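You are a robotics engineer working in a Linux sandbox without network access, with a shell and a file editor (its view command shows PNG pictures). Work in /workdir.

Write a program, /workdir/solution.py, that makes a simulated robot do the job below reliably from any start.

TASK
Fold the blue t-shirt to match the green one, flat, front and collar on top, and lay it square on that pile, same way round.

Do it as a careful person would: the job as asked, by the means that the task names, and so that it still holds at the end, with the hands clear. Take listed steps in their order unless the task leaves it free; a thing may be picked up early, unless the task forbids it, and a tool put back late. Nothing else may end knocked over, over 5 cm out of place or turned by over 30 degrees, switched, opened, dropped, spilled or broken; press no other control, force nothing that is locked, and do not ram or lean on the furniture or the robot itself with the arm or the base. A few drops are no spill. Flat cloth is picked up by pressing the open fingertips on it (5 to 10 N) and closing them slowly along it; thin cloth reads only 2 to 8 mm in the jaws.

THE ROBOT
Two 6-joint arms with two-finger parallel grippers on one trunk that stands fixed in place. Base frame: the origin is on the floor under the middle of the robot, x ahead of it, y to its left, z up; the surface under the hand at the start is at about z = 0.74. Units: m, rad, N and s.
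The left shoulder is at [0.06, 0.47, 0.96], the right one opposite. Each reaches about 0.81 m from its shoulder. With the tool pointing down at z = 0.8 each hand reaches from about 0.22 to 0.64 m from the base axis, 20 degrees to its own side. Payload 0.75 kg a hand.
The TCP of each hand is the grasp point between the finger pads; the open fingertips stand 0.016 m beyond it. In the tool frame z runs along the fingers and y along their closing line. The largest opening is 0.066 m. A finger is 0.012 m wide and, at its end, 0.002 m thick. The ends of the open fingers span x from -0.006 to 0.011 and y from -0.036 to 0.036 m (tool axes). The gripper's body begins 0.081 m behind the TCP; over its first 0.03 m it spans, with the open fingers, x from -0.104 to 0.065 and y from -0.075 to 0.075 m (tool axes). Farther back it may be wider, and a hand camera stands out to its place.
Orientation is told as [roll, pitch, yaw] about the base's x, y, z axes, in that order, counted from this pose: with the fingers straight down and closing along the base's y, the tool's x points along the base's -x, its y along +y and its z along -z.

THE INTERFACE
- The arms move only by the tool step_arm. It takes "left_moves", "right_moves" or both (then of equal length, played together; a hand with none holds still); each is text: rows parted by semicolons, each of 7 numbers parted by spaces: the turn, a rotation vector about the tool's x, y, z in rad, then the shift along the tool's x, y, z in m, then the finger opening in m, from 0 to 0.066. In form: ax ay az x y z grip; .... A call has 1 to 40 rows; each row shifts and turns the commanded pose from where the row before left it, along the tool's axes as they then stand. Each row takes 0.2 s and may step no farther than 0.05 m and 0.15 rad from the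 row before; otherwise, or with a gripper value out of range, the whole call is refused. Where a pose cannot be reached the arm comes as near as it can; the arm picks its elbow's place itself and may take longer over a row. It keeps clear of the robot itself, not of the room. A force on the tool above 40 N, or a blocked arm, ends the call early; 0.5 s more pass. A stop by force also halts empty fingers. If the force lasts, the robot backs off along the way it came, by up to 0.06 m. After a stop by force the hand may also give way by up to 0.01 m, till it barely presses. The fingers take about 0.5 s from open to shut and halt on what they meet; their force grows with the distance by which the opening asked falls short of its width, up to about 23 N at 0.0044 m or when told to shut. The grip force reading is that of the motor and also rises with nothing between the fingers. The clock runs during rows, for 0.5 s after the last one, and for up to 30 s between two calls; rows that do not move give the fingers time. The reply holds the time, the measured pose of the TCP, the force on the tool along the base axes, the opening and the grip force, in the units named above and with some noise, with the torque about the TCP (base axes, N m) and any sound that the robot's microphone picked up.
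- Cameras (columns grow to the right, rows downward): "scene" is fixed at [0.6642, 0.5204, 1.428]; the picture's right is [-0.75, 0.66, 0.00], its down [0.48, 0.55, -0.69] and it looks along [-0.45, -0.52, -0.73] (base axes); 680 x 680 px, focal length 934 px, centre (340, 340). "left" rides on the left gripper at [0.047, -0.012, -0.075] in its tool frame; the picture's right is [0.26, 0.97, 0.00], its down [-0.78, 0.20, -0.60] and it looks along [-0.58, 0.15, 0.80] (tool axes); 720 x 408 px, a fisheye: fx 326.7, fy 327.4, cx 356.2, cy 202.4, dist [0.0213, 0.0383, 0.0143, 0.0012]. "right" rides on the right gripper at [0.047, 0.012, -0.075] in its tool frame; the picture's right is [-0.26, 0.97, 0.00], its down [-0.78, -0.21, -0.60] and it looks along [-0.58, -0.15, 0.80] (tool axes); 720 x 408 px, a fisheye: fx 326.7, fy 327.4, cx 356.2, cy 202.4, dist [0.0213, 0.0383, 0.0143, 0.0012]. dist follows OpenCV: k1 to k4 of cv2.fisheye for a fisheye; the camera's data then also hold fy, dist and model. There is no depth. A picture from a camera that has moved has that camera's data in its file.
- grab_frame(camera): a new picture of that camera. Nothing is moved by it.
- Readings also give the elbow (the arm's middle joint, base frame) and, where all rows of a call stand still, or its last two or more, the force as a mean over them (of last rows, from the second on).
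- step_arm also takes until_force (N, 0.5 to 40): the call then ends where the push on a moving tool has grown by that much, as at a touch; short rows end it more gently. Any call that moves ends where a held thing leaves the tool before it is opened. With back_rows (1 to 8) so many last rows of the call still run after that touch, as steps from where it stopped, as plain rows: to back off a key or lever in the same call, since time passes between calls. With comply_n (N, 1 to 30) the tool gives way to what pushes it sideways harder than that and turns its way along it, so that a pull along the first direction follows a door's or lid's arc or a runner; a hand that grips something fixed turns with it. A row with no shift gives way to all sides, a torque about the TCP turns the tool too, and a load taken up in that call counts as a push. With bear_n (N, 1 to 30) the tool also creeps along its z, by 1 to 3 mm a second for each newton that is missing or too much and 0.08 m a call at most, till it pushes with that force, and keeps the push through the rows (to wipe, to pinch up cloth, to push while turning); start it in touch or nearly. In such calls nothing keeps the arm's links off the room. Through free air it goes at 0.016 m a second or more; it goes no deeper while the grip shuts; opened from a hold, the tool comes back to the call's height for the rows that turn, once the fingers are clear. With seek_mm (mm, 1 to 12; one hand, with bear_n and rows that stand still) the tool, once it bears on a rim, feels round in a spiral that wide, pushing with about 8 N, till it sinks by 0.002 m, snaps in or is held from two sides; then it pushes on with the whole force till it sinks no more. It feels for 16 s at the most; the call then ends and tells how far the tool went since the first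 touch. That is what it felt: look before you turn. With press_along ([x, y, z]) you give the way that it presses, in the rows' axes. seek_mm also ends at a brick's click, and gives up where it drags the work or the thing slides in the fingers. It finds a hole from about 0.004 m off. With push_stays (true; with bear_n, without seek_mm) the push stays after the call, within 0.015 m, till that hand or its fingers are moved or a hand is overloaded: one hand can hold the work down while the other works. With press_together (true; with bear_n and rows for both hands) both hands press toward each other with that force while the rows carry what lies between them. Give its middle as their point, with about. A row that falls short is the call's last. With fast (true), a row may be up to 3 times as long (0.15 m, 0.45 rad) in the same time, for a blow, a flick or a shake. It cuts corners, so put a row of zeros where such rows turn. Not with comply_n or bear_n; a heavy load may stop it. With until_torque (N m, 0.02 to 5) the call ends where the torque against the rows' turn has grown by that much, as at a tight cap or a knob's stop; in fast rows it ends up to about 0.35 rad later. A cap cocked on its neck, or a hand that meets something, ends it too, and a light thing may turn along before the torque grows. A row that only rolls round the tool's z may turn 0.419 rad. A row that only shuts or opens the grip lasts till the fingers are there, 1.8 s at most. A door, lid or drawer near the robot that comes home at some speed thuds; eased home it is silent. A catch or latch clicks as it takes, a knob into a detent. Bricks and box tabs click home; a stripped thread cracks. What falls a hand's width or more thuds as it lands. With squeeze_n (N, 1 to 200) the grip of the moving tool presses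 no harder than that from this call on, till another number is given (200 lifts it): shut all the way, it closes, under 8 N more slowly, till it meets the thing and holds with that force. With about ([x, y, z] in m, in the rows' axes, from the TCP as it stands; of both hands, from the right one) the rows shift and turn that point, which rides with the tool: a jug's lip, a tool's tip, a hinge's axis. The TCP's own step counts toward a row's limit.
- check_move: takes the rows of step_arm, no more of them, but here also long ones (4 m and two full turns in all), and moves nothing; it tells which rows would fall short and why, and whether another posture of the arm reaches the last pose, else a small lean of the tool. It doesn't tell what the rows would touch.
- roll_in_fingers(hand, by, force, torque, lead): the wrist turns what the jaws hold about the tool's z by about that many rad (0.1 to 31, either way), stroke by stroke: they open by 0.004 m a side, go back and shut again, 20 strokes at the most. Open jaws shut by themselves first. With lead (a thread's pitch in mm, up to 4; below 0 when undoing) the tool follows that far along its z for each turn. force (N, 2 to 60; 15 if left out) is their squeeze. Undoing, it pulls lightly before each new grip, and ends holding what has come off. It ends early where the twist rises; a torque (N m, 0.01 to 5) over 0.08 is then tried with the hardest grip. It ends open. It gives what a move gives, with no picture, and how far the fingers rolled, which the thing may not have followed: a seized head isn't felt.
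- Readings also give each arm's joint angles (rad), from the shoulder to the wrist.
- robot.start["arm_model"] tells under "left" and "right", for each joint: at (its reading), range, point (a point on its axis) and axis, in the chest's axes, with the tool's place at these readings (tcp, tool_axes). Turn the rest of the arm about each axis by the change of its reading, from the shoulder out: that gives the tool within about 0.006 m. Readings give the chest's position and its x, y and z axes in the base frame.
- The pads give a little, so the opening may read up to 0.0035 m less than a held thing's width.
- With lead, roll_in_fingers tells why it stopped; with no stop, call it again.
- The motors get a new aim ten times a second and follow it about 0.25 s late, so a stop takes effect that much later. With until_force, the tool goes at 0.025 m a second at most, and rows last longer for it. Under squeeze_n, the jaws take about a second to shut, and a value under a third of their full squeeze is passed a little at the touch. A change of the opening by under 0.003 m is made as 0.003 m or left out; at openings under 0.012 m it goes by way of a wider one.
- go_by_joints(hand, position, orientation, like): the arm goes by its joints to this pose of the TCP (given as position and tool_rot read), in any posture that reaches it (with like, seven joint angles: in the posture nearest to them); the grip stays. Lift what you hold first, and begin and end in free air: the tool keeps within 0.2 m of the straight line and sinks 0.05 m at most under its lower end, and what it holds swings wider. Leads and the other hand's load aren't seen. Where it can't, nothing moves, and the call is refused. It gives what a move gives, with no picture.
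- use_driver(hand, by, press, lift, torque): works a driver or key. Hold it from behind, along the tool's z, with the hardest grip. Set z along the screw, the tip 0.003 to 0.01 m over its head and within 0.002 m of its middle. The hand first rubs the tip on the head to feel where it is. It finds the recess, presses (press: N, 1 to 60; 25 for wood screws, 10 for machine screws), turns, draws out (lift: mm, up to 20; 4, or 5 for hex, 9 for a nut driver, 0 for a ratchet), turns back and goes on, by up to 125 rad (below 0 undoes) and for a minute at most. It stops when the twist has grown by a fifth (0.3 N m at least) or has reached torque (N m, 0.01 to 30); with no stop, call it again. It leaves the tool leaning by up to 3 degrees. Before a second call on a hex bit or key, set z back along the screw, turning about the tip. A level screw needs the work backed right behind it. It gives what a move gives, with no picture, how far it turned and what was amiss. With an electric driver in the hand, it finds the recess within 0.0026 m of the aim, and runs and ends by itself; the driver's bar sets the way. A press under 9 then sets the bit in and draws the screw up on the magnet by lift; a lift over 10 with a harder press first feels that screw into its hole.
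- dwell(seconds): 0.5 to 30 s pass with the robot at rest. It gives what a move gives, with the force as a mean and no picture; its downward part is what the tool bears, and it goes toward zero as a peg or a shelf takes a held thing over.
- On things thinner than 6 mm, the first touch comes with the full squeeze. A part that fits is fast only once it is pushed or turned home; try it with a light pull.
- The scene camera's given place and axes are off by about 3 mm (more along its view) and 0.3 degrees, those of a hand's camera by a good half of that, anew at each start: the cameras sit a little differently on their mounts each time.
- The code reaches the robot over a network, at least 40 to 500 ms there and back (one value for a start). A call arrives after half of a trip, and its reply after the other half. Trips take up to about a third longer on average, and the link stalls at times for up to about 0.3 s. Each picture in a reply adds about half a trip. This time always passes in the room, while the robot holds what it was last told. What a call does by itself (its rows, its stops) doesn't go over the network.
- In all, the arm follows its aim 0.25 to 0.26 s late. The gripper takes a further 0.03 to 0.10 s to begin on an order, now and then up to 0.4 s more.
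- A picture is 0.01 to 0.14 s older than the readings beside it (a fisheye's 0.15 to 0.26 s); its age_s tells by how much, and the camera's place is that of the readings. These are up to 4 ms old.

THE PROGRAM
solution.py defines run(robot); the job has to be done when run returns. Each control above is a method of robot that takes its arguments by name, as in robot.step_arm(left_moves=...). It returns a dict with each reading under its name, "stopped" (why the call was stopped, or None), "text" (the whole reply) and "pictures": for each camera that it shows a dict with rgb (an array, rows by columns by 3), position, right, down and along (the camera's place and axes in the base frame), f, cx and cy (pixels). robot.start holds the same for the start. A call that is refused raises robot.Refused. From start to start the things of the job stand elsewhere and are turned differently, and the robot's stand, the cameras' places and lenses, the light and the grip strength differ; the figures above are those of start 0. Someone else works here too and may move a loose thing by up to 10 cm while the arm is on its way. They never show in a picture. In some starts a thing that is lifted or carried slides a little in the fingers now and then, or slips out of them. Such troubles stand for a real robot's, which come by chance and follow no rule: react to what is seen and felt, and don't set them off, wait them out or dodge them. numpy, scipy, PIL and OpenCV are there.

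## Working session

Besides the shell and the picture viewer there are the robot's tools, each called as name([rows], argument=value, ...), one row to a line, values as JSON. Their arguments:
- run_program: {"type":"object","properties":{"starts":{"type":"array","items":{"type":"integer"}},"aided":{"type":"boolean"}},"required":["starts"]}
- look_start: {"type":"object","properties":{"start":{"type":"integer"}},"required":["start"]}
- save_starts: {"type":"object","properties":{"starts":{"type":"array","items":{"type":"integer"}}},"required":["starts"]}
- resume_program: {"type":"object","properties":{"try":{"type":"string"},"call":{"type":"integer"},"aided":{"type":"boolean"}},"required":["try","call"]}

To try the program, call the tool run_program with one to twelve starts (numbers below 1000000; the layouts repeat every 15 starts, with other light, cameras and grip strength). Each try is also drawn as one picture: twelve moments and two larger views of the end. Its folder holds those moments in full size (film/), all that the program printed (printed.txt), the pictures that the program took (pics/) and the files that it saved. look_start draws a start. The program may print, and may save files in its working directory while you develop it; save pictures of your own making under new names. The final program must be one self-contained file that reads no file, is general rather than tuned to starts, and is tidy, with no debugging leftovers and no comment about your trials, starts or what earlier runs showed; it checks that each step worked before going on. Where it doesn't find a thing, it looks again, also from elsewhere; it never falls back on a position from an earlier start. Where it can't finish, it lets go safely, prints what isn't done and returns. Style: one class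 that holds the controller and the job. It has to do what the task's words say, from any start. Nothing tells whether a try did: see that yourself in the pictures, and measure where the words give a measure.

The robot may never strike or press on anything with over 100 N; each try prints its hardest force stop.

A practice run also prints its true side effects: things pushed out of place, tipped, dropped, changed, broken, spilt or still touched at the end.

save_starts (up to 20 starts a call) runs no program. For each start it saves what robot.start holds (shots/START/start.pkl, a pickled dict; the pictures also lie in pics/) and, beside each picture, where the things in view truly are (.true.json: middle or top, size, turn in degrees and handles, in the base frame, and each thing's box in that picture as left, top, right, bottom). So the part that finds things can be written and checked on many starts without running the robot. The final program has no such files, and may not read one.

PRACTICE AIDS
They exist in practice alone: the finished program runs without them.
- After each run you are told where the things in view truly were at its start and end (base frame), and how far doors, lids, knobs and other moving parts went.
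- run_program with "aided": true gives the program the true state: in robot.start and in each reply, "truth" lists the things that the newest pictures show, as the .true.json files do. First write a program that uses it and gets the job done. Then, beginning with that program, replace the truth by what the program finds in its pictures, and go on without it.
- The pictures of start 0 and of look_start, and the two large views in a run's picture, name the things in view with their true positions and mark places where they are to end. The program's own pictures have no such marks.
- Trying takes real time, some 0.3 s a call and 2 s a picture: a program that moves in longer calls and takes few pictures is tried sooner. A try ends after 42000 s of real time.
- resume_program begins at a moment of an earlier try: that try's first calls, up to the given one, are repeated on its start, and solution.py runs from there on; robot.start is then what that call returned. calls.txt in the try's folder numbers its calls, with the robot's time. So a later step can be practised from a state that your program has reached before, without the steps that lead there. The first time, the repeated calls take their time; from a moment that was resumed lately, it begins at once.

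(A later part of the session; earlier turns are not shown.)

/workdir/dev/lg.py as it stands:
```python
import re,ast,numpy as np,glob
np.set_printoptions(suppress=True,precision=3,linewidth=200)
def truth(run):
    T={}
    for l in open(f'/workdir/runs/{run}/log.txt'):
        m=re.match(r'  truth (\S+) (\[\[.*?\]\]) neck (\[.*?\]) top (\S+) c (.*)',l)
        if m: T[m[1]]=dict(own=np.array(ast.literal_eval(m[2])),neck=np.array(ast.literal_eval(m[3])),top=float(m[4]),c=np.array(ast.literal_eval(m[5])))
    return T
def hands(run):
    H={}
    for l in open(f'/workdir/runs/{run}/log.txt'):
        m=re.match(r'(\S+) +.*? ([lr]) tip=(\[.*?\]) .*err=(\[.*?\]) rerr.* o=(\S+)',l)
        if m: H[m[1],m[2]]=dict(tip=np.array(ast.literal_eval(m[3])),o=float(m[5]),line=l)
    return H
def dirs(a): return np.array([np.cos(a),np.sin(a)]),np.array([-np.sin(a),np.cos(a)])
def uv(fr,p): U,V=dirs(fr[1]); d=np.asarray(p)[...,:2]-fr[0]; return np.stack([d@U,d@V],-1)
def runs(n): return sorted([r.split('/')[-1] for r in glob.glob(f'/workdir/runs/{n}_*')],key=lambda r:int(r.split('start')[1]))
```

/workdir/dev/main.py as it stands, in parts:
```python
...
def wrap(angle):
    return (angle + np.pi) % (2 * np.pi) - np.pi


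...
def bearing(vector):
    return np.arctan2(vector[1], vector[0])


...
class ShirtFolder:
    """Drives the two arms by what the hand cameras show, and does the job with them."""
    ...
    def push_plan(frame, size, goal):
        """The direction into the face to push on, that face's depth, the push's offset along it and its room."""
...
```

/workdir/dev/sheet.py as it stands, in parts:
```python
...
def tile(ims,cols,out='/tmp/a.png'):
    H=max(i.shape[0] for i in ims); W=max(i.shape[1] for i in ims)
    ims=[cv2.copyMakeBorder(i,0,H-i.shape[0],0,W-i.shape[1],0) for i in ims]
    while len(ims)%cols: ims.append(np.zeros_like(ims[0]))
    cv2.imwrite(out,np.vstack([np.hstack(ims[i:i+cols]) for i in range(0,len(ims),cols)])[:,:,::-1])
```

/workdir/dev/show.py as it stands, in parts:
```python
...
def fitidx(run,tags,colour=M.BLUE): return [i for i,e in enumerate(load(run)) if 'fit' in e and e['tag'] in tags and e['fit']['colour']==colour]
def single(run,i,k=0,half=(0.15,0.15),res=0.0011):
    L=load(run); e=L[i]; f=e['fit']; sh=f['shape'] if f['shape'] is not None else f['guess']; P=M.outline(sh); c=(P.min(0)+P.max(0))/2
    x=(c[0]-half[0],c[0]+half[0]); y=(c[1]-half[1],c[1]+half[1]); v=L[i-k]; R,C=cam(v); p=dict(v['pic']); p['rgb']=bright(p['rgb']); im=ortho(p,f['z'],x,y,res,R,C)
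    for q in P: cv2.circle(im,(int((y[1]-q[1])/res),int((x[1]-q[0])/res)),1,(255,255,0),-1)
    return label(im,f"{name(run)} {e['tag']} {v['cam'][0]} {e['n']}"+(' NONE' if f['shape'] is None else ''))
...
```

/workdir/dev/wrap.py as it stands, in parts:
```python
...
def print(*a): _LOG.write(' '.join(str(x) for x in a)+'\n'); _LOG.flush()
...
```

```bash
cd /workdir/runs; cat 015_start12/log.txt | cut -c1-260; cat /workdir/dev/fake.py
```

```text
{'hem_crease': 0.08, 'shoulder_crease': 0.097, 'arc': 0.9, 'hem_bite': 0.042, 'hem_lean': 35, 'roll': 1.5, 'back': 0.02, 'hem_gap': 0.055, 'bite': 0.027, 'inset': 0.026, 'p0': 35, 'pe': 25, 'taut': 0.6, 'op': 0.05, 'cm': 0.025, 'end': 0.0, 'u0': 0.005}
CAL {'left': [0.6, 1.5, -1.9, -0.4, -0.6, 3.6], 'right': [0.1, 1.2, -1.5, -0.4, -2.6, 0.5]} fr=[0.283, 0.092] 5.5 cuts=[nan, nan, nan, nan, nan, nan] t 13.4
  truth cal [[0.288, -0.075, 0.742], [0.256, 0.256, 0.742], [0.591, 0.374, 0.742], [0.641, -0.128, 0.743]] neck [0.704, 0.132, 0.742] top 0.748 c [[0.641, -0.128, 0.743], [0.591, 0.374, 0.742], [0.256, 0.256, 0.742], [0.288, -0.075, 0.742]]
FIT cal green 2 fr=[0.194, -0.295] -2.0 cuts=[228.0, 83.0, 93.0, 226.0, 90.0, 94.0] box=[0.532, -0.309] -1.1 [0.223, 0.18] t=22.5 w=72 c=18
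  pile {'green': ([0.514, -0.313], -2.0), 'red': ([0.513, -0.324], -5.0)}
FIT cal blue 2 fr=[0.281, 0.093] 5.6 cuts=[nan, nan, nan, nan, nan, nan] t=26.5 w=85 c=21
  truth cal [[0.288, -0.075, 0.742], [0.256, 0.256, 0.742], [0.591, 0.374, 0.742], [0.641, -0.128, 0.743]] neck [0.704, 0.132, 0.742] top 0.748 c [[0.641, -0.128, 0.743], [0.591, 0.374, 0.742], [0.256, 0.256, 0.742], [0.288, -0.075, 0.742]]
GRASP {'left': ([0.312, -0.063], [-39.4, 1.5, -1.3], [0.03, 0.137]), 'right': ([0.651, -0.117], [21.3, 28.0, 10.9], [0.331, 0.228])} goal [ 0.272 -0.005 -0.105]
  shift R left [-1.  0.]
  shift R right [ 1. -6.]
  Rpress     c=26 t=34.7 w=132 l tip=[0.315, -0.06, 0.736] rot=[-39, 3, 0] err=[6, -1, 7] F=[-0.8, 1.9, 7.9] o=0.0491
  Rpress     c=26 t=34.7 w=132 r tip=[0.65, -0.12, 0.741] rot=[21, 28, 13] err=[1, 5, 12] F=[-7.1, -4.0, 6.5] o=0.0391
  truth R [[0.288, -0.076, 0.742], [0.256, 0.256, 0.742], [0.591, 0.374, 0.742], [0.644, -0.125, 0.743]] neck [0.704, 0.132, 0.742] top 0.748 c [[0.644, -0.125, 0.743], [0.591, 0.374, 0.742], [0.256, 0.256, 0.742], [0.288, -0.076, 0.742]]
  Rshut      c=29 t=36.8 w=240 l tip=[0.316, -0.061, 0.737] rot=[-39, 3, -1] err=[7, -2, 8] F=[-3.3, 8.8, 5.7] o=0.0029
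  Rshut      c=29 t=36.8 w=240 r tip=[0.649, -0.118, 0.741] rot=[21, 28, 14] err=[1, 7, 12] F=[-3.7, -1.1, 6.4] o=0.0023
  truth R [[0.301, -0.06, 0.743], [0.25, 0.227, 0.742], [0.578, 0.345, 0.742], [0.64, -0.115, 0.747]] neck [0.691, 0.103, 0.742] top 0.761 c [[0.65, -0.117, 0.749], [0.578, 0.345, 0.742], [0.25, 0.227, 0.742], [0.28, -0.059, 0.743]]
  Rheld      c=32 t=40.3 w=395 l tip=[0.292, -0.131, 0.762] rot=[-50, 6, -14] err=[4, 7, -18] F=[2.7, -8.3, -0.5] o=0.0027
  Rheld      c=32 t=40.3 w=395 r tip=[0.579, -0.243, 0.83] rot=[10, 0, 1] err=[-1, 4, 2] F=[-8.5, -3.6, 0.3] o=0.0021
  truth R [[0.277, -0.13, 0.766], [0.283, 0.167, 0.742], [0.639, 0.206, 0.742], [0.568, -0.243, 0.833]] neck [0.688, -0.057, 0.742] top 0.846 c [[0.639, 0.206, 0.742], [0.283, 0.167, 0.742], [0.256, -0.126, 0.761], [0.585, -0.243, 0.811]]
  Rheld      c=36 t=44.5 w=532 l tip=[0.301, -0.032, 0.751] rot=[-7, -4, -32] err=[-2, 3, -17] F=[4.1, -6.7, -3.0] o=0.0027
  Rheld      c=36 t=44.5 w=532 r tip=[0.615, -0.005, 0.771] rot=[-6, 31, 26] err=[-1, -2, 3] F=[-7.2, -5.8, 1.7] o=0.0021
  truth R [[0.286, -0.03, 0.757], [0.283, 0.167, 0.742], [0.639, 0.206, 0.742], [0.607, -0.004, 0.776]] neck [0.688, -0.057, 0.742] top 0.782 c [[0.639, 0.206, 0.742], [0.283, 0.167, 0.742], [0.25, -0.074, 0.745], [0.673, -0.137, 0.745]]
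  Rdown      c=39 t=44.5 w=559 l tip=[0.301, -0.032, 0.751] rot=[-7, -4, -32] err=[-2, 3, -17] F=[4.1, -6.7, -3.0] o=0.0027
  Rdown      c=39 t=44.5 w=559 r tip=[0.615, -0.005, 0.771] rot=[-6, 31, 26] err=[-1, -2, 3] F=[-7.2, -5.8, 1.7] o=0.0021
  truth R [[0.286, -0.03, 0.757], [0.283, 0.167, 0.742], [0.639, 0.206, 0.742], [0.607, -0.003, 0.777]] neck [0.688, -0.057, 0.742] top 0.783 c [[0.639, 0.206, 0.742], [0.283, 0.167, 0.742], [0.25, -0.074, 0.745], [0.673, -0.137, 0.745]]
FIT R blue 2 fr=[0.267, 0.011] -9.1 cuts=[nan, nan, nan, 8.0, 87.0, 80.0] t=53.9 w=679 c=47
  truth R [[0.274, -0.019, 0.756], [0.283, 0.167, 0.742], [0.639, 0.206, 0.742], [0.599, 0.008, 0.753]] neck [0.688, -0.057, 0.742] top 0.768 c [[0.639, 0.206, 0.742], [0.283, 0.167, 0.742], [0.251, -0.077, 0.742], [0.673, -0.138, 0.745]]
GRASP {'left': ([0.649, 0.198], [-24.8, 16.3, -7.5], [0.331, 0.228]), 'right': ([0.31, 0.17], [45.9, 22.3, 23.0], [0.032, 0.14])} goal [0.272 0.033 0.   ]
  shift L left [-1.  7.]
  shift L right [  2. -13.]
  Lpress     c=52 t=61.8 w=708 l tip=[0.646, 0.205, 0.739] rot=[-24, 16, -9] err=[2, -3, 10] F=[-7.7, 3.2, 6.8] o=0.0391
  Lpress     c=52 t=61.8 w=708 r tip=[0.313, 0.153, 0.739] rot=[46, 24, 22] err=[2, 0, 10] F=[-2.2, -7.6, 4.4] o=0.0489
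  truth L [[0.274, -0.019, 0.756], [0.284, 0.168, 0.743], [0.639, 0.205, 0.742], [0.599, 0.008, 0.753]] neck [0.688, -0.057, 0.742] top 0.768 c [[0.639, 0.205, 0.742], [0.284, 0.168, 0.743], [0.251, -0.077, 0.742], [0.673, -0.138, 0.745]]
  Lshut      c=55 t=63.9 w=769 l tip=[0.646, 0.203, 0.739] rot=[-25, 16, -10] err=[2, -5, 10] F=[-8.3, 2.8, 6.9] o=0.0021
  Lshut      c=55 t=63.9 w=769 r tip=[0.314, 0.155, 0.739] rot=[46, 24, 23] err=[4, 2, 10] F=[-1.1, -4.5, 4.0] o=0.0029
  truth L [[0.272, -0.002, 0.756], [0.298, 0.154, 0.744], [0.638, 0.198, 0.743], [0.588, 0.039, 0.753]] neck [0.679, -0.023, 0.742] top 0.767 c [[0.648, 0.199, 0.745], [0.267, 0.136, 0.743], [0.254, -0.062, 0.742], [0.666, -0.103, 0.744]]
  Lheld      c=58 t=67.2 w=875 l tip=[0.603, 0.251, 0.795] rot=[-16, 0, -1] err=[-1, -3, 2] F=[-5.1, 2.3, -0.2] o=0.0021
  Lheld      c=58 t=67.2 w=875 r tip=[0.305, 0.168, 0.773] rot=[55, 10, 25] err=[1, 2, 5] F=[-4.1, -9.6, 0.9] o=0.0029
  truth L [[0.267, 0.006, 0.756], [0.29, 0.166, 0.778], [0.595, 0.248, 0.797], [0.585, 0.074, 0.753]] neck [0.683, 0.023, 0.742] top 0.809 c [[0.679, -0.059, 0.744], [0.601, 0.249, 0.791], [0.299, 0.185, 0.78], [0.252, -0.056, 0.742]]
  Lheld      c=62 t=71.6 w=1027 l tip=[0.615, -0.001, 0.769] rot=[0, 31, -26] err=[1, 3, 1] F=[-6.7, 5.9, 2.0] o=0.0019
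  Lheld      c=62 t=71.6 w=1027 r tip=[0.306, 0.056, 0.755] rot=[1, -1, 33] err=[-3, -2, -13] F=[3.5, 5.3, -3.0] o=0.0027
  truth L [[0.265, 0.0, 0.756], [0.288, 0.055, 0.762], [0.608, -0.007, 0.775], [0.58, 0.066, 0.747]] neck [0.68, 0.027, 0.742] top 0.781 c [[0.678, -0.055, 0.744], [0.672, 0.118, 0.746], [0.25, 0.098, 0.752], [0.252, -0.061, 0.742]]
  Ldown      c=65 t=71.6 w=1064 l tip=[0.615, -0.001, 0.769] rot=[0, 31, -26] err=[1, 3, 1] F=[-6.7, 5.9, 2.0] o=0.0019
  Ldown      c=65 t=71.6 w=1064 r tip=[0.306, 0.056, 0.755] rot=[1, -1, 33] err=[-3, -2, -13] F=[3.5, 5.3, -3.0] o=0.0027
  truth L [[0.265, 0.0, 0.756], [0.288, 0.055, 0.762], [0.608, -0.007, 0.774], [0.58, 0.066, 0.747]] neck [0.68, 0.027, 0.742] top 0.781 c [[0.678, -0.055, 0.744], [0.672, 0.118, 0.746], [0.25, 0.098, 0.752], [0.252, -0.061, 0.742]]
FIT L blue 2 fr=[0.252, 0.03] -0.3 cuts=[9.0, 71.0, 100.0, 8.0, 90.0, 84.0] box=[0.481, 0.029] 2.2 [0.441, 0.173] t=80.6 w=1212 c=73
  truth L [[0.265, 0.001, 0.756], [0.276, 0.027, 0.76], [0.601, -0.011, 0.763], [0.58, 0.069, 0.748]] neck [0.68, 0.027, 0.742] top 0.772 c [[0.678, -0.055, 0.744], [0.672, 0.118, 0.743], [0.251, 0.094, 0.753], [0.252, -0.061, 0.742]]
  shift H left [ 1. -4.]
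  shift H right [ 3. -0.]
  Hpress     c=78 t=87.9 w=1250 l tip=[0.278, 0.081, 0.744] rot=[-88, 4, -36] err=[5, 0, 7] F=[-2.9, 8.8, 13.5] o=0.0462
  Hpress     c=78 t=87.9 w=1250 r tip=[0.275, -0.041, 0.745] rot=[92, 1, 36] err=[2, 2, 8] F=[-2.4, -3.2, 3.6] o=0.0456
  truth H [[0.265, 0.001, 0.755], [0.274, 0.029, 0.759], [0.601, -0.011, 0.763], [0.58, 0.069, 0.748]] neck [0.68, 0.027, 0.742] top 0.772 c [[0.678, -0.055, 0.744], [0.672, 0.119, 0.743], [0.255, 0.097, 0.753], [0.252, -0.061, 0.743]]
  Hshut      c=81 t=89.8 w=1322 l tip=[0.279, 0.078, 0.745] rot=[-88, 4, -37] err=[6, -3, 8] F=[-1.4, 2.1, 7.2] o=0.0032
  Hshut      c=81 t=89.8 w=1322 r tip=[0.275, -0.04, 0.745] rot=[92, 1, 37] err=[3, 3, 8] F=[-1.1, -2.7, 4.2] o=0.0032
  truth H [[0.249, -0.005, 0.761], [0.251, 0.029, 0.76], [0.577, -0.015, 0.763], [0.557, 0.066, 0.748]] neck [0.656, 0.022, 0.742] top 0.771 c [[0.654, -0.06, 0.744], [0.649, 0.113, 0.743], [0.265, 0.097, 0.75], [0.249, -0.059, 0.749]]
  Hheld      c=84 t=93.1 w=1432 l tip=[0.229, 0.085, 0.904] rot=[-88, 1, -35] err=[1, 2, -11] F=[0.6, -3.0, -3.2] o=0.0032
  Hheld      c=84 t=93.1 w=1432 r tip=[0.227, -0.05, 0.907] rot=[92, -1, 35] err=[0, -2, -8] F=[0.6, 2.1, -2.8] o=0.0032
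  truth H [[0.22, -0.014, 0.931], [0.218, 0.035, 0.921], [0.451, -0.021, 0.763], [0.434, 0.06, 0.748]] neck [0.533, 0.013, 0.742] top 0.933 c [[0.527, -0.068, 0.744], [0.528, 0.105, 0.744], [0.216, 0.104, 0.907], [0.212, -0.076, 0.913]]
  Hheld      c=88 t=97.2 w=1549 l tip=[0.496, 0.09, 0.784] rot=[-88, 2, -36] err=[-1, -2, 4] F=[-6.0, 2.4, 1.7] o=0.0032
  Hheld      c=88 t=97.2 w=1549 r tip=[0.494, -0.035, 0.786] rot=[92, -1, 36] err=[-2, 3, 6] F=[-5.8, -3.3, 0.6] o=0.0032
  truth H [[0.493, 0.001, 0.803], [0.5, 0.038, 0.794], [0.456, -0.025, 0.756], [0.437, 0.061, 0.747]] neck [0.533, 0.013, 0.742] top 0.809 c [[0.528, -0.069, 0.744], [0.525, 0.111, 0.75], [0.334, 0.102, 0.758], [0.329, -0.065, 0.757]]
  Hdown      c=91 t=97.2 w=1576 l tip=[0.496, 0.09, 0.784] rot=[-88, 2, -36] err=[-1, -2, 4] F=[-6.0, 2.4, 1.7] o=0.0032
  Hdown      c=91 t=97.2 w=1576 r tip=[0.494, -0.035, 0.786] rot=[92, -1, 36] err=[-2, 3, 6] F=[-5.8, -3.3, 0.6] o=0.0032
  truth H [[0.493, 0.001, 0.803], [0.5, 0.038, 0.794], [0.456, -0.025, 0.756], [0.437, 0.061, 0.747]] neck [0.533, 0.013, 0.742] top 0.809 c [[0.528, -0.069, 0.744], [0.526, 0.111, 0.75], [0.334, 0.102, 0.759], [0.329, -0.065, 0.757]]
FIT H blue 2 fr=[0.105, 0.034] -2.2 cuts=[230.0, 86.0, 100.0, 232.0, 92.0, 86.0] box=[0.445, 0.023] 0.8 [0.219, 0.182] t=104.4 w=1672 c=99
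  truth H [[0.524, 0.004, 0.744], [0.52, 0.04, 0.744], [0.456, -0.025, 0.756], [0.437, 0.061, 0.747]] neck [0.533, 0.013, 0.742] top 0.787 c [[0.528, -0.069, 0.744], [0.53, 0.105, 0.743], [0.332, 0.102, 0.758], [0.328, -0.065, 0.756]]
TURN goal [0.37  0.1   3.142]
FIT W blue 2 fr=[0.43, 0.398] -93.9 cuts=[221.0, 85.0, 97.0, 229.0, 89.0, 84.0] box=[0.41, 0.061] -91.4 [0.225, 0.177] t=121.1 w=1923 c=105
  truth W [[0.381, -0.03, 0.744], [0.418, -0.023, 0.745], [0.355, 0.04, 0.754], [0.44, 0.057, 0.747]] neck [0.391, -0.039, 0.742] top 0.781 c [[0.482, 0.162, 0.758], [0.316, 0.167, 0.756], [0.309, -0.032, 0.744], [0.483, -0.036, 0.743]]
FIT W blue 2 fr=[0.713, 0.13] -174.4 cuts=[228.0, 93.0, 94.0, 231.0, 90.0, 86.0] box=[0.375, 0.094] -173.5 [0.22, 0.182] t=137.8 w=2137 c=111
  truth W [[0.274, 0.099, 0.744], [0.284, 0.063, 0.744], [0.34, 0.134, 0.755], [0.369, 0.052, 0.747]] neck [0.267, 0.088, 0.742] top 0.778 c [[0.478, 0.024, 0.758], [0.46, 0.189, 0.756], [0.263, 0.17, 0.744], [0.282, -0.003, 0.743]]
FIT W green 2 fr=[0.192, -0.296] -2.0 cuts=[229.0, 82.0, 92.0, 227.0, 91.0, 94.0] box=[0.53, -0.31] -1.0 [0.222, 0.179] t=146.0 w=2157 c=116
  pile {'green': ([0.514, -0.313], -2.0), 'red': ([0.513, -0.324], -5.0)}
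PUSH [ 0.53 -0.31] -1.0 goal [ 0.443 -0.194] 15.0 expect [ 0.443 -0.194] 15.0
FIT P green 2 fr=[0.159, -0.28] 18.1 cuts=[226.0, 78.0, 91.0, 229.0, 93.0, 96.0] box=[0.482, -0.18] 19.6 [0.222, 0.179] t=162.9 w=2204 c=124
  pile {'green': ([0.467, -0.183], 18.0), 'red': ([0.467, -0.184], 16.0)}
  shift T right [-4. 10.]
  shift T left [ 1. -2.]
  Tpress     c=129 t=171.1 w=2246 r tip=[0.482, 0.049, 0.748] rot=[96, -3, 35] err=[2, 2, 10] F=[-5.3, -6.5, 5.7] o=0.0433
  Tpress     c=129 t=171.1 w=2246 l tip=[0.47, 0.167, 0.748] rot=[-84, 2, -34] err=[1, -4, 10] F=[-5.1, 3.3, 10.1] o=0.0435
  truth T [[0.275, 0.101, 0.744], [0.285, 0.064, 0.745], [0.342, 0.135, 0.755], [0.369, 0.052, 0.746]] neck [0.268, 0.089, 0.742] top 0.777 c [[0.476, 0.025, 0.745], [0.464, 0.187, 0.749], [0.265, 0.171, 0.745], [0.282, -0.002, 0.743]]
  Tshut      c=132 t=172.8 w=2322 r tip=[0.483, 0.051, 0.748] rot=[97, -3, 36] err=[3, 4, 10] F=[-0.9, -1.5, 3.9] o=0.0055
  Tshut      c=132 t=172.8 w=2322 l tip=[0.473, 0.166, 0.748] rot=[-84, 3, -34] err=[4, -4, 10] F=[-2.3, -0.2, 8.0] o=0.0053
  truth T [[0.289, 0.109, 0.744], [0.298, 0.07, 0.745], [0.357, 0.139, 0.754], [0.381, 0.056, 0.746]] neck [0.281, 0.096, 0.742] top 0.777 c [[0.482, 0.028, 0.745], [0.462, 0.186, 0.74], [0.281, 0.178, 0.745], [0.292, 0.004, 0.743]]
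  Theld      c=135 t=176.3 w=2453 l tip=[0.425, 0.169, 1.006] rot=[-84, 37, -28] err=[0, 0, -14] F=[0.7, -3.0, -4.1] o=0.0044
  Theld      c=135 t=176.3 w=2453 r tip=[0.441, 0.043, 1.0] rot=[96, 30, 36] err=[-2, 3, -21] F=[1.0, 2.9, -2.4] o=0.005
  truth T [[0.411, 0.146, 0.815], [0.422, 0.044, 0.814], [0.415, 0.137, 0.866], [0.442, 0.066, 0.884]] neck [0.441, 0.11, 0.799] top 1.019 c [[0.456, 0.013, 0.808], [0.456, 0.198, 0.812], [0.371, 0.178, 0.848], [0.393, 0.012, 0.836]]
  Theld      c=139 t=180.8 w=2571 l tip=[0.571, -0.074, 1.021] rot=[-71, 56, -32] err=[0, 0, 0] F=[-5.7, 7.4, -1.7] o=0.0042
  Theld      c=139 t=180.8 w=2571 r tip=[0.613, -0.193, 1.022] rot=[109, 26, 32] err=[-5, 3, 2] F=[-6.9, -1.5, -2.5] o=0.0048
  truth T [[0.57, -0.097, 0.833], [0.594, -0.215, 0.832], [0.576, -0.121, 0.874], [0.611, -0.171, 0.897]] neck [0.607, -0.129, 0.82] top 1.039 c [[0.635, -0.233, 0.834], [0.614, -0.041, 0.834], [0.527, -0.077, 0.887], [0.56, -0.236, 0.858]]
  Theld      c=143 t=186.2 w=2723 l tip=[0.366, -0.149, 0.81] rot=[-70, 35, -23] err=[4, 0, 6] F=[0.4, -2.3, 0.8] o=0.0042
  Theld      c=143 t=186.2 w=2723 r tip=[0.413, -0.265, 0.811] rot=[110, 18, 29] err=[3, 6, 7] F=[0.8, 1.0, 1.9] o=0.0048
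  truth T [[0.52, -0.103, 0.789], [0.561, -0.24, 0.788], [0.504, -0.145, 0.789], [0.505, -0.201, 0.802]] neck [0.563, -0.145, 0.783] top 0.826 c [[0.587, -0.254, 0.795], [0.519, -0.055, 0.793], [0.342, -0.133, 0.815], [0.398, -0.292, 0.811]]
  Tdown      c=146 t=186.2 w=2749 l tip=[0.366, -0.149, 0.81] rot=[-70, 35, -23] err=[4, 0, 6] F=[0.4, -2.3, 0.8] o=0.0042
  Tdown      c=146 t=186.2 w=2749 r tip=[0.413, -0.265, 0.811] rot=[110, 18, 29] err=[3, 6, 7] F=[0.8, 1.0, 1.9] o=0.0048
  truth T [[0.52, -0.103, 0.789], [0.561, -0.24, 0.788], [0.504, -0.145, 0.789], [0.505, -0.201, 0.802]] neck [0.563, -0.145, 0.783] top 0.826 c [[0.587, -0.254, 0.795], [0.519, -0.055, 0.793], [0.342, -0.133, 0.814], [0.398, -0.292, 0.811]]
FIT T blue 2 fr=[0.166, -0.303] 21.8 cuts=[222.0, 90.0, 105.0, 220.0, 81.0, 118.0] box=[0.478, -0.18] 18.7 [0.229, 0.196] t=200.7 w=2847 c=156
  truth T [[0.52, -0.102, 0.788], [0.562, -0.239, 0.787], [0.504, -0.145, 0.788], [0.506, -0.2, 0.801]] neck [0.563, -0.144, 0.783] top 0.817 c [[0.588, -0.252, 0.793], [0.519, -0.054, 0.792], [0.334, -0.135, 0.806], [0.392, -0.297, 0.794]]
  pile {'green': ([0.467, -0.183], 18.0), 'red': ([0.467, -0.184], 16.0)}
PUSH [ 0.482 -0.18 ] 19.6 goal [ 0.53 -0.31] -1.0 expect [ 0.53 -0.31] -1.0
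FIT P blue 2 fr=[0.18, -0.292] -1.4 cuts=[219.0, 92.0, 102.0, 220.0, 82.0, 116.0] box=[0.514, -0.302] -4.8 [0.231, 0.196] t=216.8 w=2945 c=164
  truth P [[0.581, -0.252, 0.787], [0.569, -0.394, 0.787], [0.55, -0.284, 0.788], [0.532, -0.337, 0.801]] neck [0.606, -0.306, 0.783] top 0.818 c [[0.599, -0.207, 0.792], [0.396, -0.211, 0.806], [0.389, -0.383, 0.793], [0.589, -0.416, 0.794]]
  pile {'green': ([0.501, -0.306], -4.0), 'red': ([0.5, -0.306], -3.0)}
  truth end [[0.581, -0.252, 0.787], [0.569, -0.394, 0.787], [0.55, -0.284, 0.788], [0.532, -0.337, 0.801]] neck [0.606, -0.306, 0.783] top 0.818 c [[0.599, -0.207, 0.792], [0.396, -0.211, 0.806], [0.389, -0.383, 0.793], [0.589, -0.416, 0.794]]
END 219.2 {'blue': {'name': 'blue t-shirt', 'centre': [0.49, -0.304, 0.794], 'corners': [[0.599, -0.207, 0.792], [0.396, -0.211, 0.806], [0.389, -0.383, 0.793], [0.589, -0.416, 0.794]], 'top_z': 0.818, 'own_corners': [[0.581, -0.252, 0.787], [0.569, -0.394, 0.
# kinematic stand-in for the robot: checks row limits, joint ranges, hand clearance and counts time
import numpy as np, pickle, json, sys, os
from scipy.spatial.transform import Rotation as Rot
from geo import load_start
R0=np.diag([-1.,1.,-1.]); J=[0,1,3,4,5,6]
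class Arm:
    def __init__(s,m):
        s.at=np.array(m['at'])[J]; s.rng=np.array(m['range'])[J]; s.pt=np.array(m['point'])[J]+[0,0,0.96]; s.ax=np.array(m['axis'])[J]
        s.tcp=np.array(m['tcp'])+[0,0,0.96]; s.R=np.array(m['tool_axes']).T; s.q=s.at.copy()
    def fk(s,q):
        R=np.eye(3); t=np.zeros(3); A=[]; P=[]
        for i in range(6):
            A.append(R@s.ax[i]); P.append(R@s.pt[i]+t)
            Q=Rot.from_rotvec(s.ax[i]*(q[i]-s.at[i])).as_matrix(); t=t+R@(s.pt[i]-Q@s.pt[i]); R=R@Q
        return R@s.tcp+t,R@s.R,np.array(A),np.array(P)
    def ik(s,p,R):
        q=s.q.copy()
        for _ in range(25):
            x,Q,A,P=s.fk(q); e=np.r_[p-x,0.2*Rot.from_matrix(R@Q.T).as_rotvec()]
            if np.linalg.norm(e)<3e-4: break
            Jm=np.vstack([np.cross(A,x-P).T,0.2*A.T]); q=np.clip(q+np.clip(Jm.T@np.linalg.solve(Jm@Jm.T+1e-5*np.eye(6),e),-.3,.3),*s.rng.T)
        dq=np.abs(q-s.q).max(); s.q=q; s.P=P; return np.linalg.norm(e),dq
def hull(p,R):
    pts=[(x,y,z) for x in(-0.012,0.012) for y in np.linspace(-0.075,0.075,5) for z in(-0.081,-0.11)]+[(x,y,z) for x in(-0.104,-0.07,0.065) for y in(-0.012,0.012) for z in(-0.081,-0.11,-0.13)]+[(x,y,z) for x in(-0.03,0.03) for y in(-0.03,0.03) for z in(-0.15,-0.19,-0.22)]
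    return p+np.array(pts)@R.T
class Fake:
    class Refused(Exception): pass
    def __init__(s,i):
        s.i=i; s.start,T=load_start(i); T={**load_start((i+15)%30)[1],**T}; s.start['truth']=list(T.values()); s.t=0; s.said={}
        s.p={h:np.array(s.start[h+'_position']) for h in('left','right')}; s.R={h:Rot.from_euler('xyz',s.start[h+'_tool_rot']).as_matrix()@R0 for h in s.p}; s.g={h:.066 for h in s.p}
        s.arm={h:Arm(s.start['arm_model'][h]) for h in s.p}; s.fake=True
    def rep(s):
        r=dict(s.start); r['time_s']=round(s.t,1); r.pop('truth')
        for h in s.p: r[h+'_position']=s.p[h].tolist(); r[h+'_tool_rot']=Rot.from_matrix(s.R[h]@R0).as_euler('xyz').tolist(); r[h+'_opening']=max(s.g[h],0.004)
        return r
    def warn(s,k,*a):
        if s.t-s.said.get(k,-9)>1.0: print('!!',s.i,f't={s.t:.1f}',k,*a)
        s.said[k]=s.t
    def step_arm(s,left_moves=None,right_moves=None,fast=False,**kw):
        k=3 if fast else 1
        M={h:[np.array(r.split(),float) for r in m.split(';')] for h,m in(('left',left_moves),('right',right_moves)) if m}
        n=len(next(iter(M.values()))); assert n<=40 and all(len(m)==n for m in M.values())
        for i in range(n):
            s.t+=0.2
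            for h,m in M.items():
                r=m[i]; assert np.linalg.norm(r[:3])<=0.15*k and np.linalg.norm(r[3:6])<=0.05*k and 0<=r[6]<=0.066,r
                if np.abs(r[:6]).max()<1e-6 and abs(r[6]-s.g[h])>0.002 and h==list(M)[0]: s.t+=1.0
                s.p[h]=s.p[h]+s.R[h]@r[3:6]; s.R[h]=s.R[h]@Rot.from_rotvec(r[:3]).as_matrix(); s.g[h]=r[6]
                e,dq=s.arm[h].ik(s.p[h],s.R[h]); q=s.arm[h].q; H=hull(s.p[h],s.R[h])
                if e>0.003: s.warn('reach '+h,s.p[h].round(3),round(e,3),np.degrees(q).round())
                elif dq>0.45: s.warn('jump '+h,s.p[h].round(3),np.degrees(q).round())
                if ((H[:,0]<0.178)&(H[:,2]<0.845)).any(): s.warn('platform '+h,s.p[h].round(3))
                if H[:,2].min()<0.755: s.warn('low '+h,s.p[h].round(3),H[:,2].min().round(3))
            d=np.linalg.norm(hull(s.p['left'],s.R['left'])[:,None]-hull(s.p['right'],s.R['right'])[None],axis=-1).min()
            if d<0.04: s.warn('hands',round(d,3),s.p['left'].round(3),s.p['right'].round(3))
        s.t+=0.7; return s.rep()
    def grab_frame(s,camera): s.t+=0.25; return s.rep()
    def check_move(s,**k): return {}
if __name__=='__main__':
    sys.path.insert(0,'/workdir'); import solution
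    for i in sys.argv[1:]: f=Fake(int(i)); solution.run(f); print(i,'time',round(f.t))
```

```bash
cd /workdir/dev; cat sheet.py geo.py | head -80; cat > /tmp/v.py <<'E'
import sys; sys.path.insert(0,'/workdir/dev')
from show import *
from lg import runs
ims=[]
for r in runs('015'):
    ii=fitidx(r,['P','T'])
    if ii:
        ims.append(single(r,ii[-1],0,(0.16,0.16),0.0009))
tile(ims,4)
E
python /tmp/v.py; ls /workdir/runs/015_start12
```

```text
import sys,pickle,numpy as np,cv2
from geo import *
CACHE={}
def load(run):
    if run not in CACHE:
        if len(CACHE)>2: CACHE.clear()
        L=pickle.load(open(f'/workdir/runs/{run}/log.pkl','rb'))
        for e in L:
            if 'jpg' in e: e['pic']['rgb']=cv2.imdecode(np.frombuffer(e.pop('jpg'),np.uint8),1)
        CACHE[run]=L
    return CACHE[run]
def things(e): return {o['name'].split()[-2]:o for o in e['read'].get('truth') or []}
def bright(im): return np.clip(im*(235/max(np.percentile(im,97),60)),0,255).astype(np.uint8)
def sheet(run,cam,tags=None,scale=1.0):
    ims=[]
    for e in load(run):
        if e['cam'] in cam.split(',') and (not tags or e['tag'] in tags):
            im=cv2.resize(bright(e['pic']['rgb']),None,fx=scale,fy=scale,interpolation=cv2.INTER_AREA)
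            cv2.putText(im,run.split('start')[1]+' '+e['tag']+' '+e['cam'][0],(5,15),0,0.5,(255,0,0),1); ims.append(im)
    return ims
def tile(ims,cols,out='/tmp/a.png'):
    H=max(i.shape[0] for i in ims); W=max(i.shape[1] for i in ims)
    ims=[cv2.copyMakeBorder(i,0,H-i.shape[0],0,W-i.shape[1],0) for i in ims]
    while len(ims)%cols: ims.append(np.zeros_like(ims[0]))
    cv2.imwrite(out,np.vstack([np.hstack(ims[i:i+cols]) for i in range(0,len(ims),cols)])[:,:,::-1])
import numpy as np, cv2, pickle, json
from scipy.spatial.transform import Rotation as Rot
def camR(p): return np.array([p['right'],p['down'],p['along']],float).T
def project(p,P,R=None,C=None):
    R=camR(p) if R is None else R
    C=np.array(p['position']) if C is None else C
    q=(np.asarray(P,float)-C)@R
    if p.get('model')=='fisheye':
        r=np.hypot(q[...,0],q[...,1])+1e-12; th=np.arctan2(r,q[...,2]); k=p['dist']; t2=th*th
        d=th*(1+t2*(k[0]+t2*(k[1]+t2*(k[2]+t2*k[3]))))
        return np.stack([p['cx']+p['f']*d*q[...,0]/r,p['cy']+p['fy']*d*q[...,1]/r],-1)
    z=np.where(q[...,2]>1e-3,q[...,2],1e-3)
    return np.stack([p['cx']+p['f']*q[...,0]/z,p['cy']+p['f']*q[...,1]/z],-1)
def rays(p,uv):
    uv=np.asarray(uv,float)
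    x=(uv[...,0]-p['cx'])/p['f']; y=(uv[...,1]-p['cy'])/p.get('fy',p['f'])
    if p.get('model')=='fisheye':
        d=np.hypot(x,y)+1e-12; th=d.copy(); k=p['dist']
        for _ in range(8):
            t2=th*th
            th=th-(th*(1+t2*(k[0]+t2*(k[1]+t2*(k[2]+t2*k[3]))))-d)/(1+t2*(3*k[0]+t2*(5*k[1]+t2*(7*k[2]+t2*9*k[3]))))
        return np.stack([np.sin(th)*x/d,np.sin(th)*y/d,np.cos(th)],-1)
    v=np.stack([x,y,np.ones_like(x)],-1); return v/np.linalg.norm(v,axis=-1,keepdims=True)
def onplane(p,uv,z,R=None,C=None):
    R=camR(p) if R is None else R
    C=np.array(p['position']) if C is None else C
    d=rays(p,uv)@R.T
    return C+d*((z-C[2])/d[...,2])[...,None]
def ortho(p,z=0.742,x=(0.05,1.05),y=(-0.8,0.8),res=0.002,R=None,C=None):
    X,Y=np.meshgrid(np.arange(x[1],x[0],-res),np.arange(y[1],y[0],-res),indexing='ij')
    uv=project(p,np.stack([X,Y,np.full_like(X,z)],-1),R,C).astype(np.float32)
    return cv2.remap(p['rgb'],uv[...,0],uv[...,1],cv2.INTER_LINEAR)
def topx(P,x=(0.05,1.05),y=(-0.8,0.8),res=0.002):
    return (int(round((y[1]-P[1])/res)),int(round((x[1]-P[0])/res)))
def load_start(i):
    s=pickle.load(open(f'/workdir/shots/{i}/start.pkl','rb')); T={}
    for c in ['scene','left','right']:
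        for o in json.load(open(f'/workdir/shots/{i}/pics/000_{c}.true.json'))['things']: T[o['name']]=o
    return s,T
calls.txt
film
film.png
log.pkl
log.txt
pics
printed.txt
solution.py
```

View /tmp/a.png

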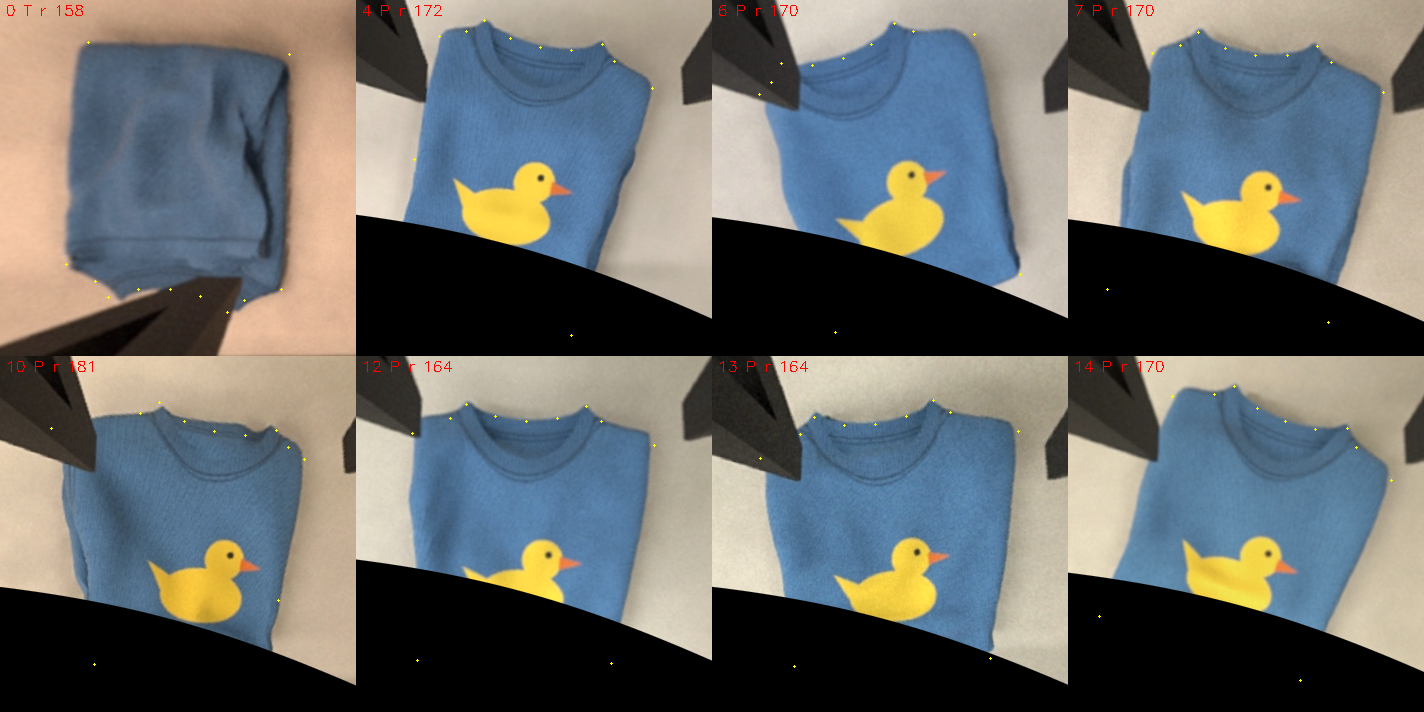

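View /workdir/runs/015_start4/film.png

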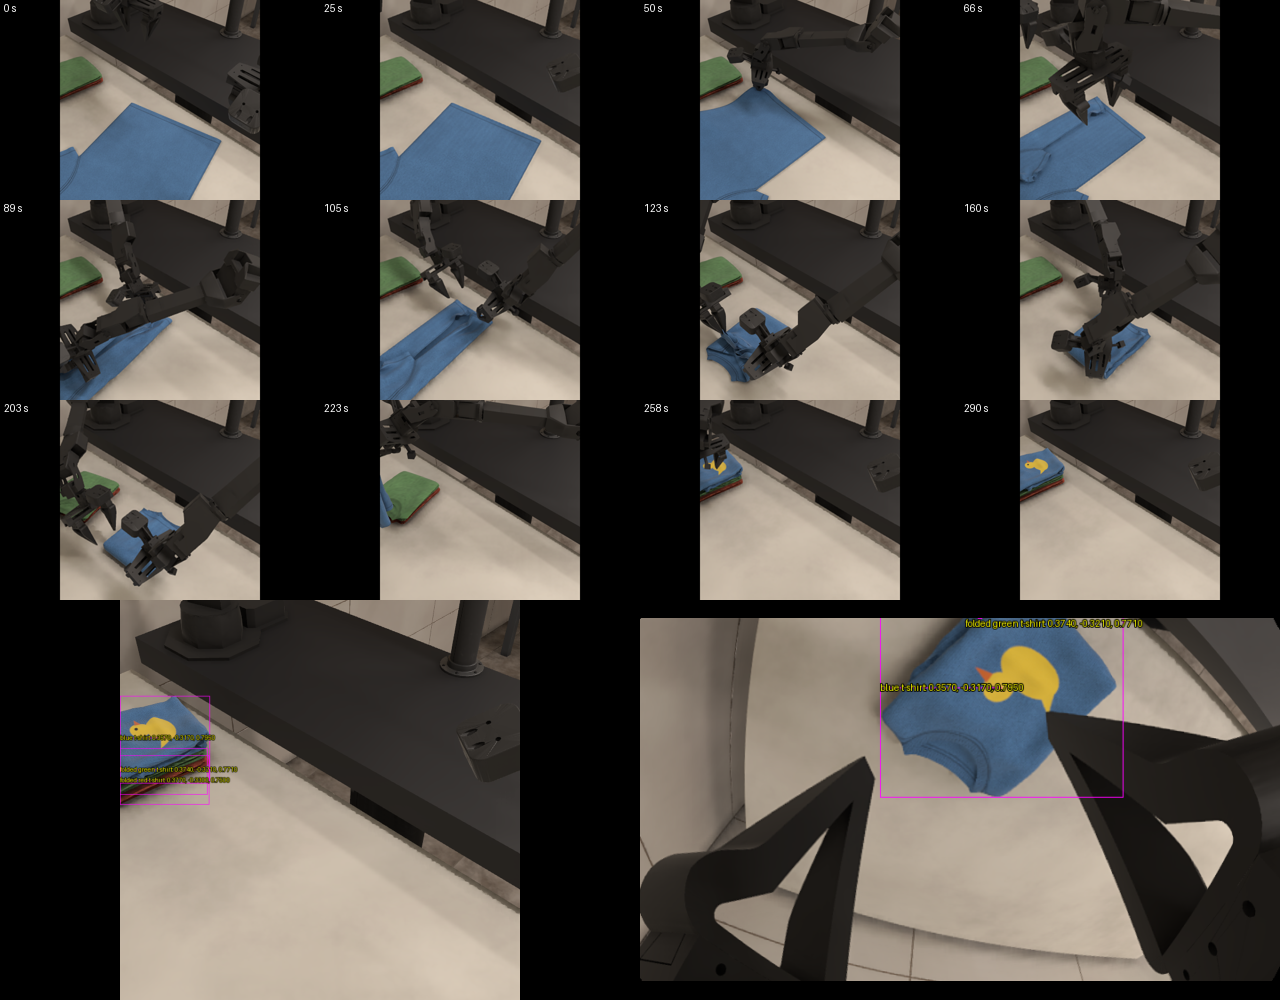

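```bash
cd /workdir/runs; ls 015_start4/film 015_start4/pics | head -30; cat 015_start4/printed.txt; tail -1 015_start4/log.txt; cat /workdir/shots/0/pics/000_scene.true.json | head -120 | tr -d ' \n'
```

```text
015_start4/film:
00_0s.png
01_25s.png
02_50s.png
03_66s.png
04_89s.png
05_105s.png
06_123s.png
07_160s.png
08_203s.png
09_223s.png
10_258s.png
11_290s.png

015_start4/pics:
000_left.json
000_left.png
000_right.json
000_right.png
000_scene.json
000_scene.png
002_scene.json
002_scene.png
003_left.json
003_left.png
004_right.json
004_right.png
006_left.json
006_left.png
007_right.json
END 289.3 {'blue': {'name': 'blue t-shirt', 'centre': [0.357, -0.317, 0.795], 'corners': [[0.488, -0.247, 0.784], [0.279, -0.219, 0.809], [0.241, -0.375, 0.802], [0.441, -0.439, 0.784]], 'top_z': 0.82, 'own_corners': [[0.439, -0.289, 0.786], [0.414, -0.399, 0.789], [0.431, -0.29, 0.788], [0.386, -0.375, 0.808]], 'lies_open': 0.29, 'neck': [0.479, -0.337, 0.783]}, 'green': {'name': 'folded green t-shirt', 'centre': [0.374, -0.321, 0.771], 'size': [0.189, 0.229, 0.021], 'yaw': -99.0, 'tilt': 0, 'foot_top_z': [0.761, 0.782]}, 'red': {'name': 'folded red t-shirt', 'centre': [0.377, -0.33, 0.75], 'size': [0.189, 0.229, 0.021], 'yaw': -100.0, 'tilt': 0, 'foot_top_z': [0.738, 0.762]}}
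{"time_s":0.0,"things":[{"name":"bluet-shirt","centre":[0.522,0.172,0.742],"corners":[[0.675,0.403,0.743],[0.319,0.372,0.742],[0.268,0.043,0.742],[0.596,-0.095,0.743]],"top_z":0.748,"own_corners":[[0.268,0.043,0.742],[0.319,0.372,0.742],[0.675,0.403,0.743],[0.596,-0.095,0.743]],"lies_open":1.0,"neck":[0.722,0.141,0.742],"box":[0,358,541,680]},{"name":"foldedgreent-shirt","centre":[0.499,-0.256,0.771],"size":[0.189,0.229,0.021],"yaw":-83.0,"tilt":0,"foot_top_z":[0.761,0.782],"box":[0,203,91,333]},{"name":"foldedredt-shirt","centre":[0.501,-0.26,0.75],"size":[0.189,0.229,0.021],"yaw":-85.0,"tilt":0,"foot_top_z":[0.738,0.762],"box":[0,273,96,346]}]}
```

```bash
cd /workdir/dev; cat > push.py <<'E'
import re,ast,sys,numpy as np
from lg import runs
import main as M
def arc(a,b):
    sh=b[:2]-a[:2]; turn=M.wrap(b[2]-a[2]); c=M.wrap(M.bearing(sh)-a[2]-turn/2); face=int(np.round(c/(np.pi/2))); return np.linalg.norm(sh),np.degrees(turn),np.degrees(c-face*np.pi/2),face
for n in sys.argv[1:]:
  for r in runs(n):
    last=None; pend=None
    for l in open(f'/workdir/runs/{r}/log.txt'):
        if l.startswith('  pile {'):
            d=ast.literal_eval(l[7:]); 
            if 'red' not in d: d['red']=d['green']
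            cur=np.r_[(np.array(d['green'][0])+d['red'][0])/2,np.radians(d['green'][1]+d['red'][1])/2]
            if pend is not None:
                a=arc(pend[0],pend[2]); b=arc(last,cur); off=M.ShirtFolder.push_plan(pend[0],np.array([.222,.18]),pend[1])[2] if hasattr(M.ShirtFolder,'push_plan') else 0
                print(r[9:],'face %2d asked L %.3f turn %5.1f slant %5.1f k %5.1f off %6.3f| got L %.3f turn %5.1f slant %5.1f'%(a[3],a[0],a[1],a[2],np.radians(a[1])/a[0],off,*b[:3]),'| seen-true',np.round((pend[0]-last)[:2]*1000),np.degrees(pend[0][2]-last[2]).round(1),'end-goal',np.round((cur-pend[2])[:2]*1000),np.degrees(cur[2]-pend[2][2]).round(1)); pend=None
            last=cur
        if l.startswith('PUSH'):
            v=np.array(re.findall(r'-?\d+\.?\d*',l),float).reshape(3,3); v[:,2]=np.radians(v[:,2]); pend=v
E
python push.py 015
```

```text
0 face  1 asked L 0.090 turn   5.7 slant  29.7 k   1.1 off -0.059| got L 0.091 turn   6.0 slant  22.9 | seen-true [3. 2.] 3.3 end-goal [9. 8.] -3.0
2 face  1 asked L 0.194 turn   1.5 slant  -3.0 k   0.1 off  0.004| got L 0.203 turn   7.0 slant   2.1 | seen-true [7. 1.] 2.0 end-goal [-29.   5.] 3.5
2 face  1 asked L 0.060 turn  -5.6 slant -30.3 k  -1.6 off  0.065| got L 0.060 turn  -4.5 slant  -4.1 | seen-true [8. 0.] 2.1 end-goal [-33.   3.] -1.0
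2 face  1 asked L 0.070 turn -11.2 slant -26.6 k  -2.8 off  0.065| got L 0.066 turn  -9.5 slant  -2.1 | seen-true [ 8. -1.] 2.2 end-goal [-36.   2.] -0.5
2 face  1 asked L 0.055 turn  -1.6 slant -30.2 k  -0.5 off  0.056| got L 0.053 turn   2.0 slant  -9.2 | seen-true [10.  3.] 2.1 end-goal [-29.   2.] 1.5
4 face  1 asked L 0.119 turn  18.4 slant -11.9 k   2.7 off  0.001| got L 0.135 turn  22.5 slant -10.0 | seen-true [-3.  0.] 1.6 end-goal [ 0. 16.] 2.5
4 face -1 asked L 0.127 turn -22.7 slant -12.0 k  -3.1 off  0.040| got L 0.128 turn -22.5 slant  -7.5 | seen-true [-3. -8.] 1.8 end-goal [9. 6.] -1.6
4 face -2 asked L 0.024 turn   2.2 slant   4.7 k   1.6 off -0.019| got L 0.008 turn   0.5 slant   5.9 | seen-true [15. -8.] -0.6 end-goal [2. 7.] -1.1
5 face  1 asked L 0.250 turn -19.8 slant -12.0 k  -1.4 off  0.028| got L 0.265 turn -15.5 slant  -4.8 | seen-true [-1.  2.] 2.8 end-goal [-32.   6.] 1.5
5 face  1 asked L 0.095 turn -16.9 slant -26.9 k  -3.1 off  0.068| got L 0.093 turn -12.0 slant  -5.5 | seen-true [ 2. -9.] 2.9 end-goal [-36.  12.] 2.0
5 face  1 asked L 0.075 turn  -4.5 slant -30.2 k  -1.1 off  0.060| got L 0.070 turn  -0.5 slant  -5.5 | seen-true [ 3. -7.] 2.5 end-goal [-33.  10.] 1.5
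5 face  1 asked L 0.060 turn  -3.6 slant -30.5 k  -1.0 off  0.061| got L 0.056 turn   0.0 slant  -5.1 | seen-true [ 4. -6.] 2.1 end-goal [-30.  10.] 1.5
6 face  1 asked L 0.150 turn  -2.7 slant  11.9 k  -0.3 off -0.017| got L 0.157 turn   1.5 slant  12.0 | seen-true [1. 5.] 2.7 end-goal [-3.  2.] 1.5
6 face -1 asked L 0.155 turn  -1.0 slant   9.5 k  -0.1 off -0.014| got L 0.148 turn  -1.5 slant  10.9 | seen-true [2. 3.] 2.2 end-goal [-7.  2.] -2.7
7 face  1 asked L 0.215 turn  21.1 slant  17.9 k   1.7 off -0.041| got L 0.226 turn  25.5 slant  13.3 | seen-true [-4.  7.] 2.4 end-goal [19.  9.] 2.0
7 face -1 asked L 0.219 turn -25.7 slant  11.5 k  -2.1 off -0.005| got L 0.213 turn -24.5 slant  12.3 | seen-true [-5. -1.] 2.6 end-goal [-1.  6.] -1.4
10 face  1 asked L 0.055 turn   8.6 slant  23.7 k   2.7 off -0.058| got L 0.067 turn  17.5 slant  -2.7 | seen-true [ 4. -3.] 1.9 end-goal [17. 21.] 7.0
10 face -1 asked L 0.065 turn -17.5 slant  -4.0 k  -4.7 off  0.036| got L 0.058 turn -19.0 slant  -7.0 | seen-true [ 3. -4.] 1.9 end-goal [-10.  11.] -3.4
12 face  1 asked L 0.145 turn  16.0 slant  29.9 k   1.9 off -0.066| got L 0.143 turn  20.5 slant  12.3 | seen-true [16.  9.] 2.5 end-goal [24. 11.] 2.0
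12 face -1 asked L 0.139 turn -20.6 slant  11.0 k  -2.6 off -0.001| got L 0.127 turn -20.5 slant   8.5 | seen-true [15.  4.] 2.6 end-goal [-30.   4.] -2.5
13 face  1 asked L 0.050 turn   1.2 slant  -2.3 k   0.4 off  0.001| got L 0.063 turn   6.5 slant  -0.4 | seen-true [4. 2.] 2.3 end-goal [-7. 10.] 3.0
13 face -1 asked L 0.062 turn  -6.1 slant  -1.9 k  -1.7 off  0.014| got L 0.058 turn  -7.0 slant   0.4 | seen-true [3. 1.] 1.9 end-goal [-4.  3.] -2.8
14 face  1 asked L 0.215 turn  24.4 slant  18.1 k   2.0 off -0.043| got L 0.230 turn  29.0 slant   9.8 | seen-true [2. 5.] 2.1 end-goal [26. 15.] 2.5
14 face -1 asked L 0.225 turn -29.6 slant   8.3 k  -2.3 off  0.002| got L 0.216 turn -30.0 slant   9.7 | seen-true [-1. -1.] 2.7 end-goal [-6.  8.] -3.1
```

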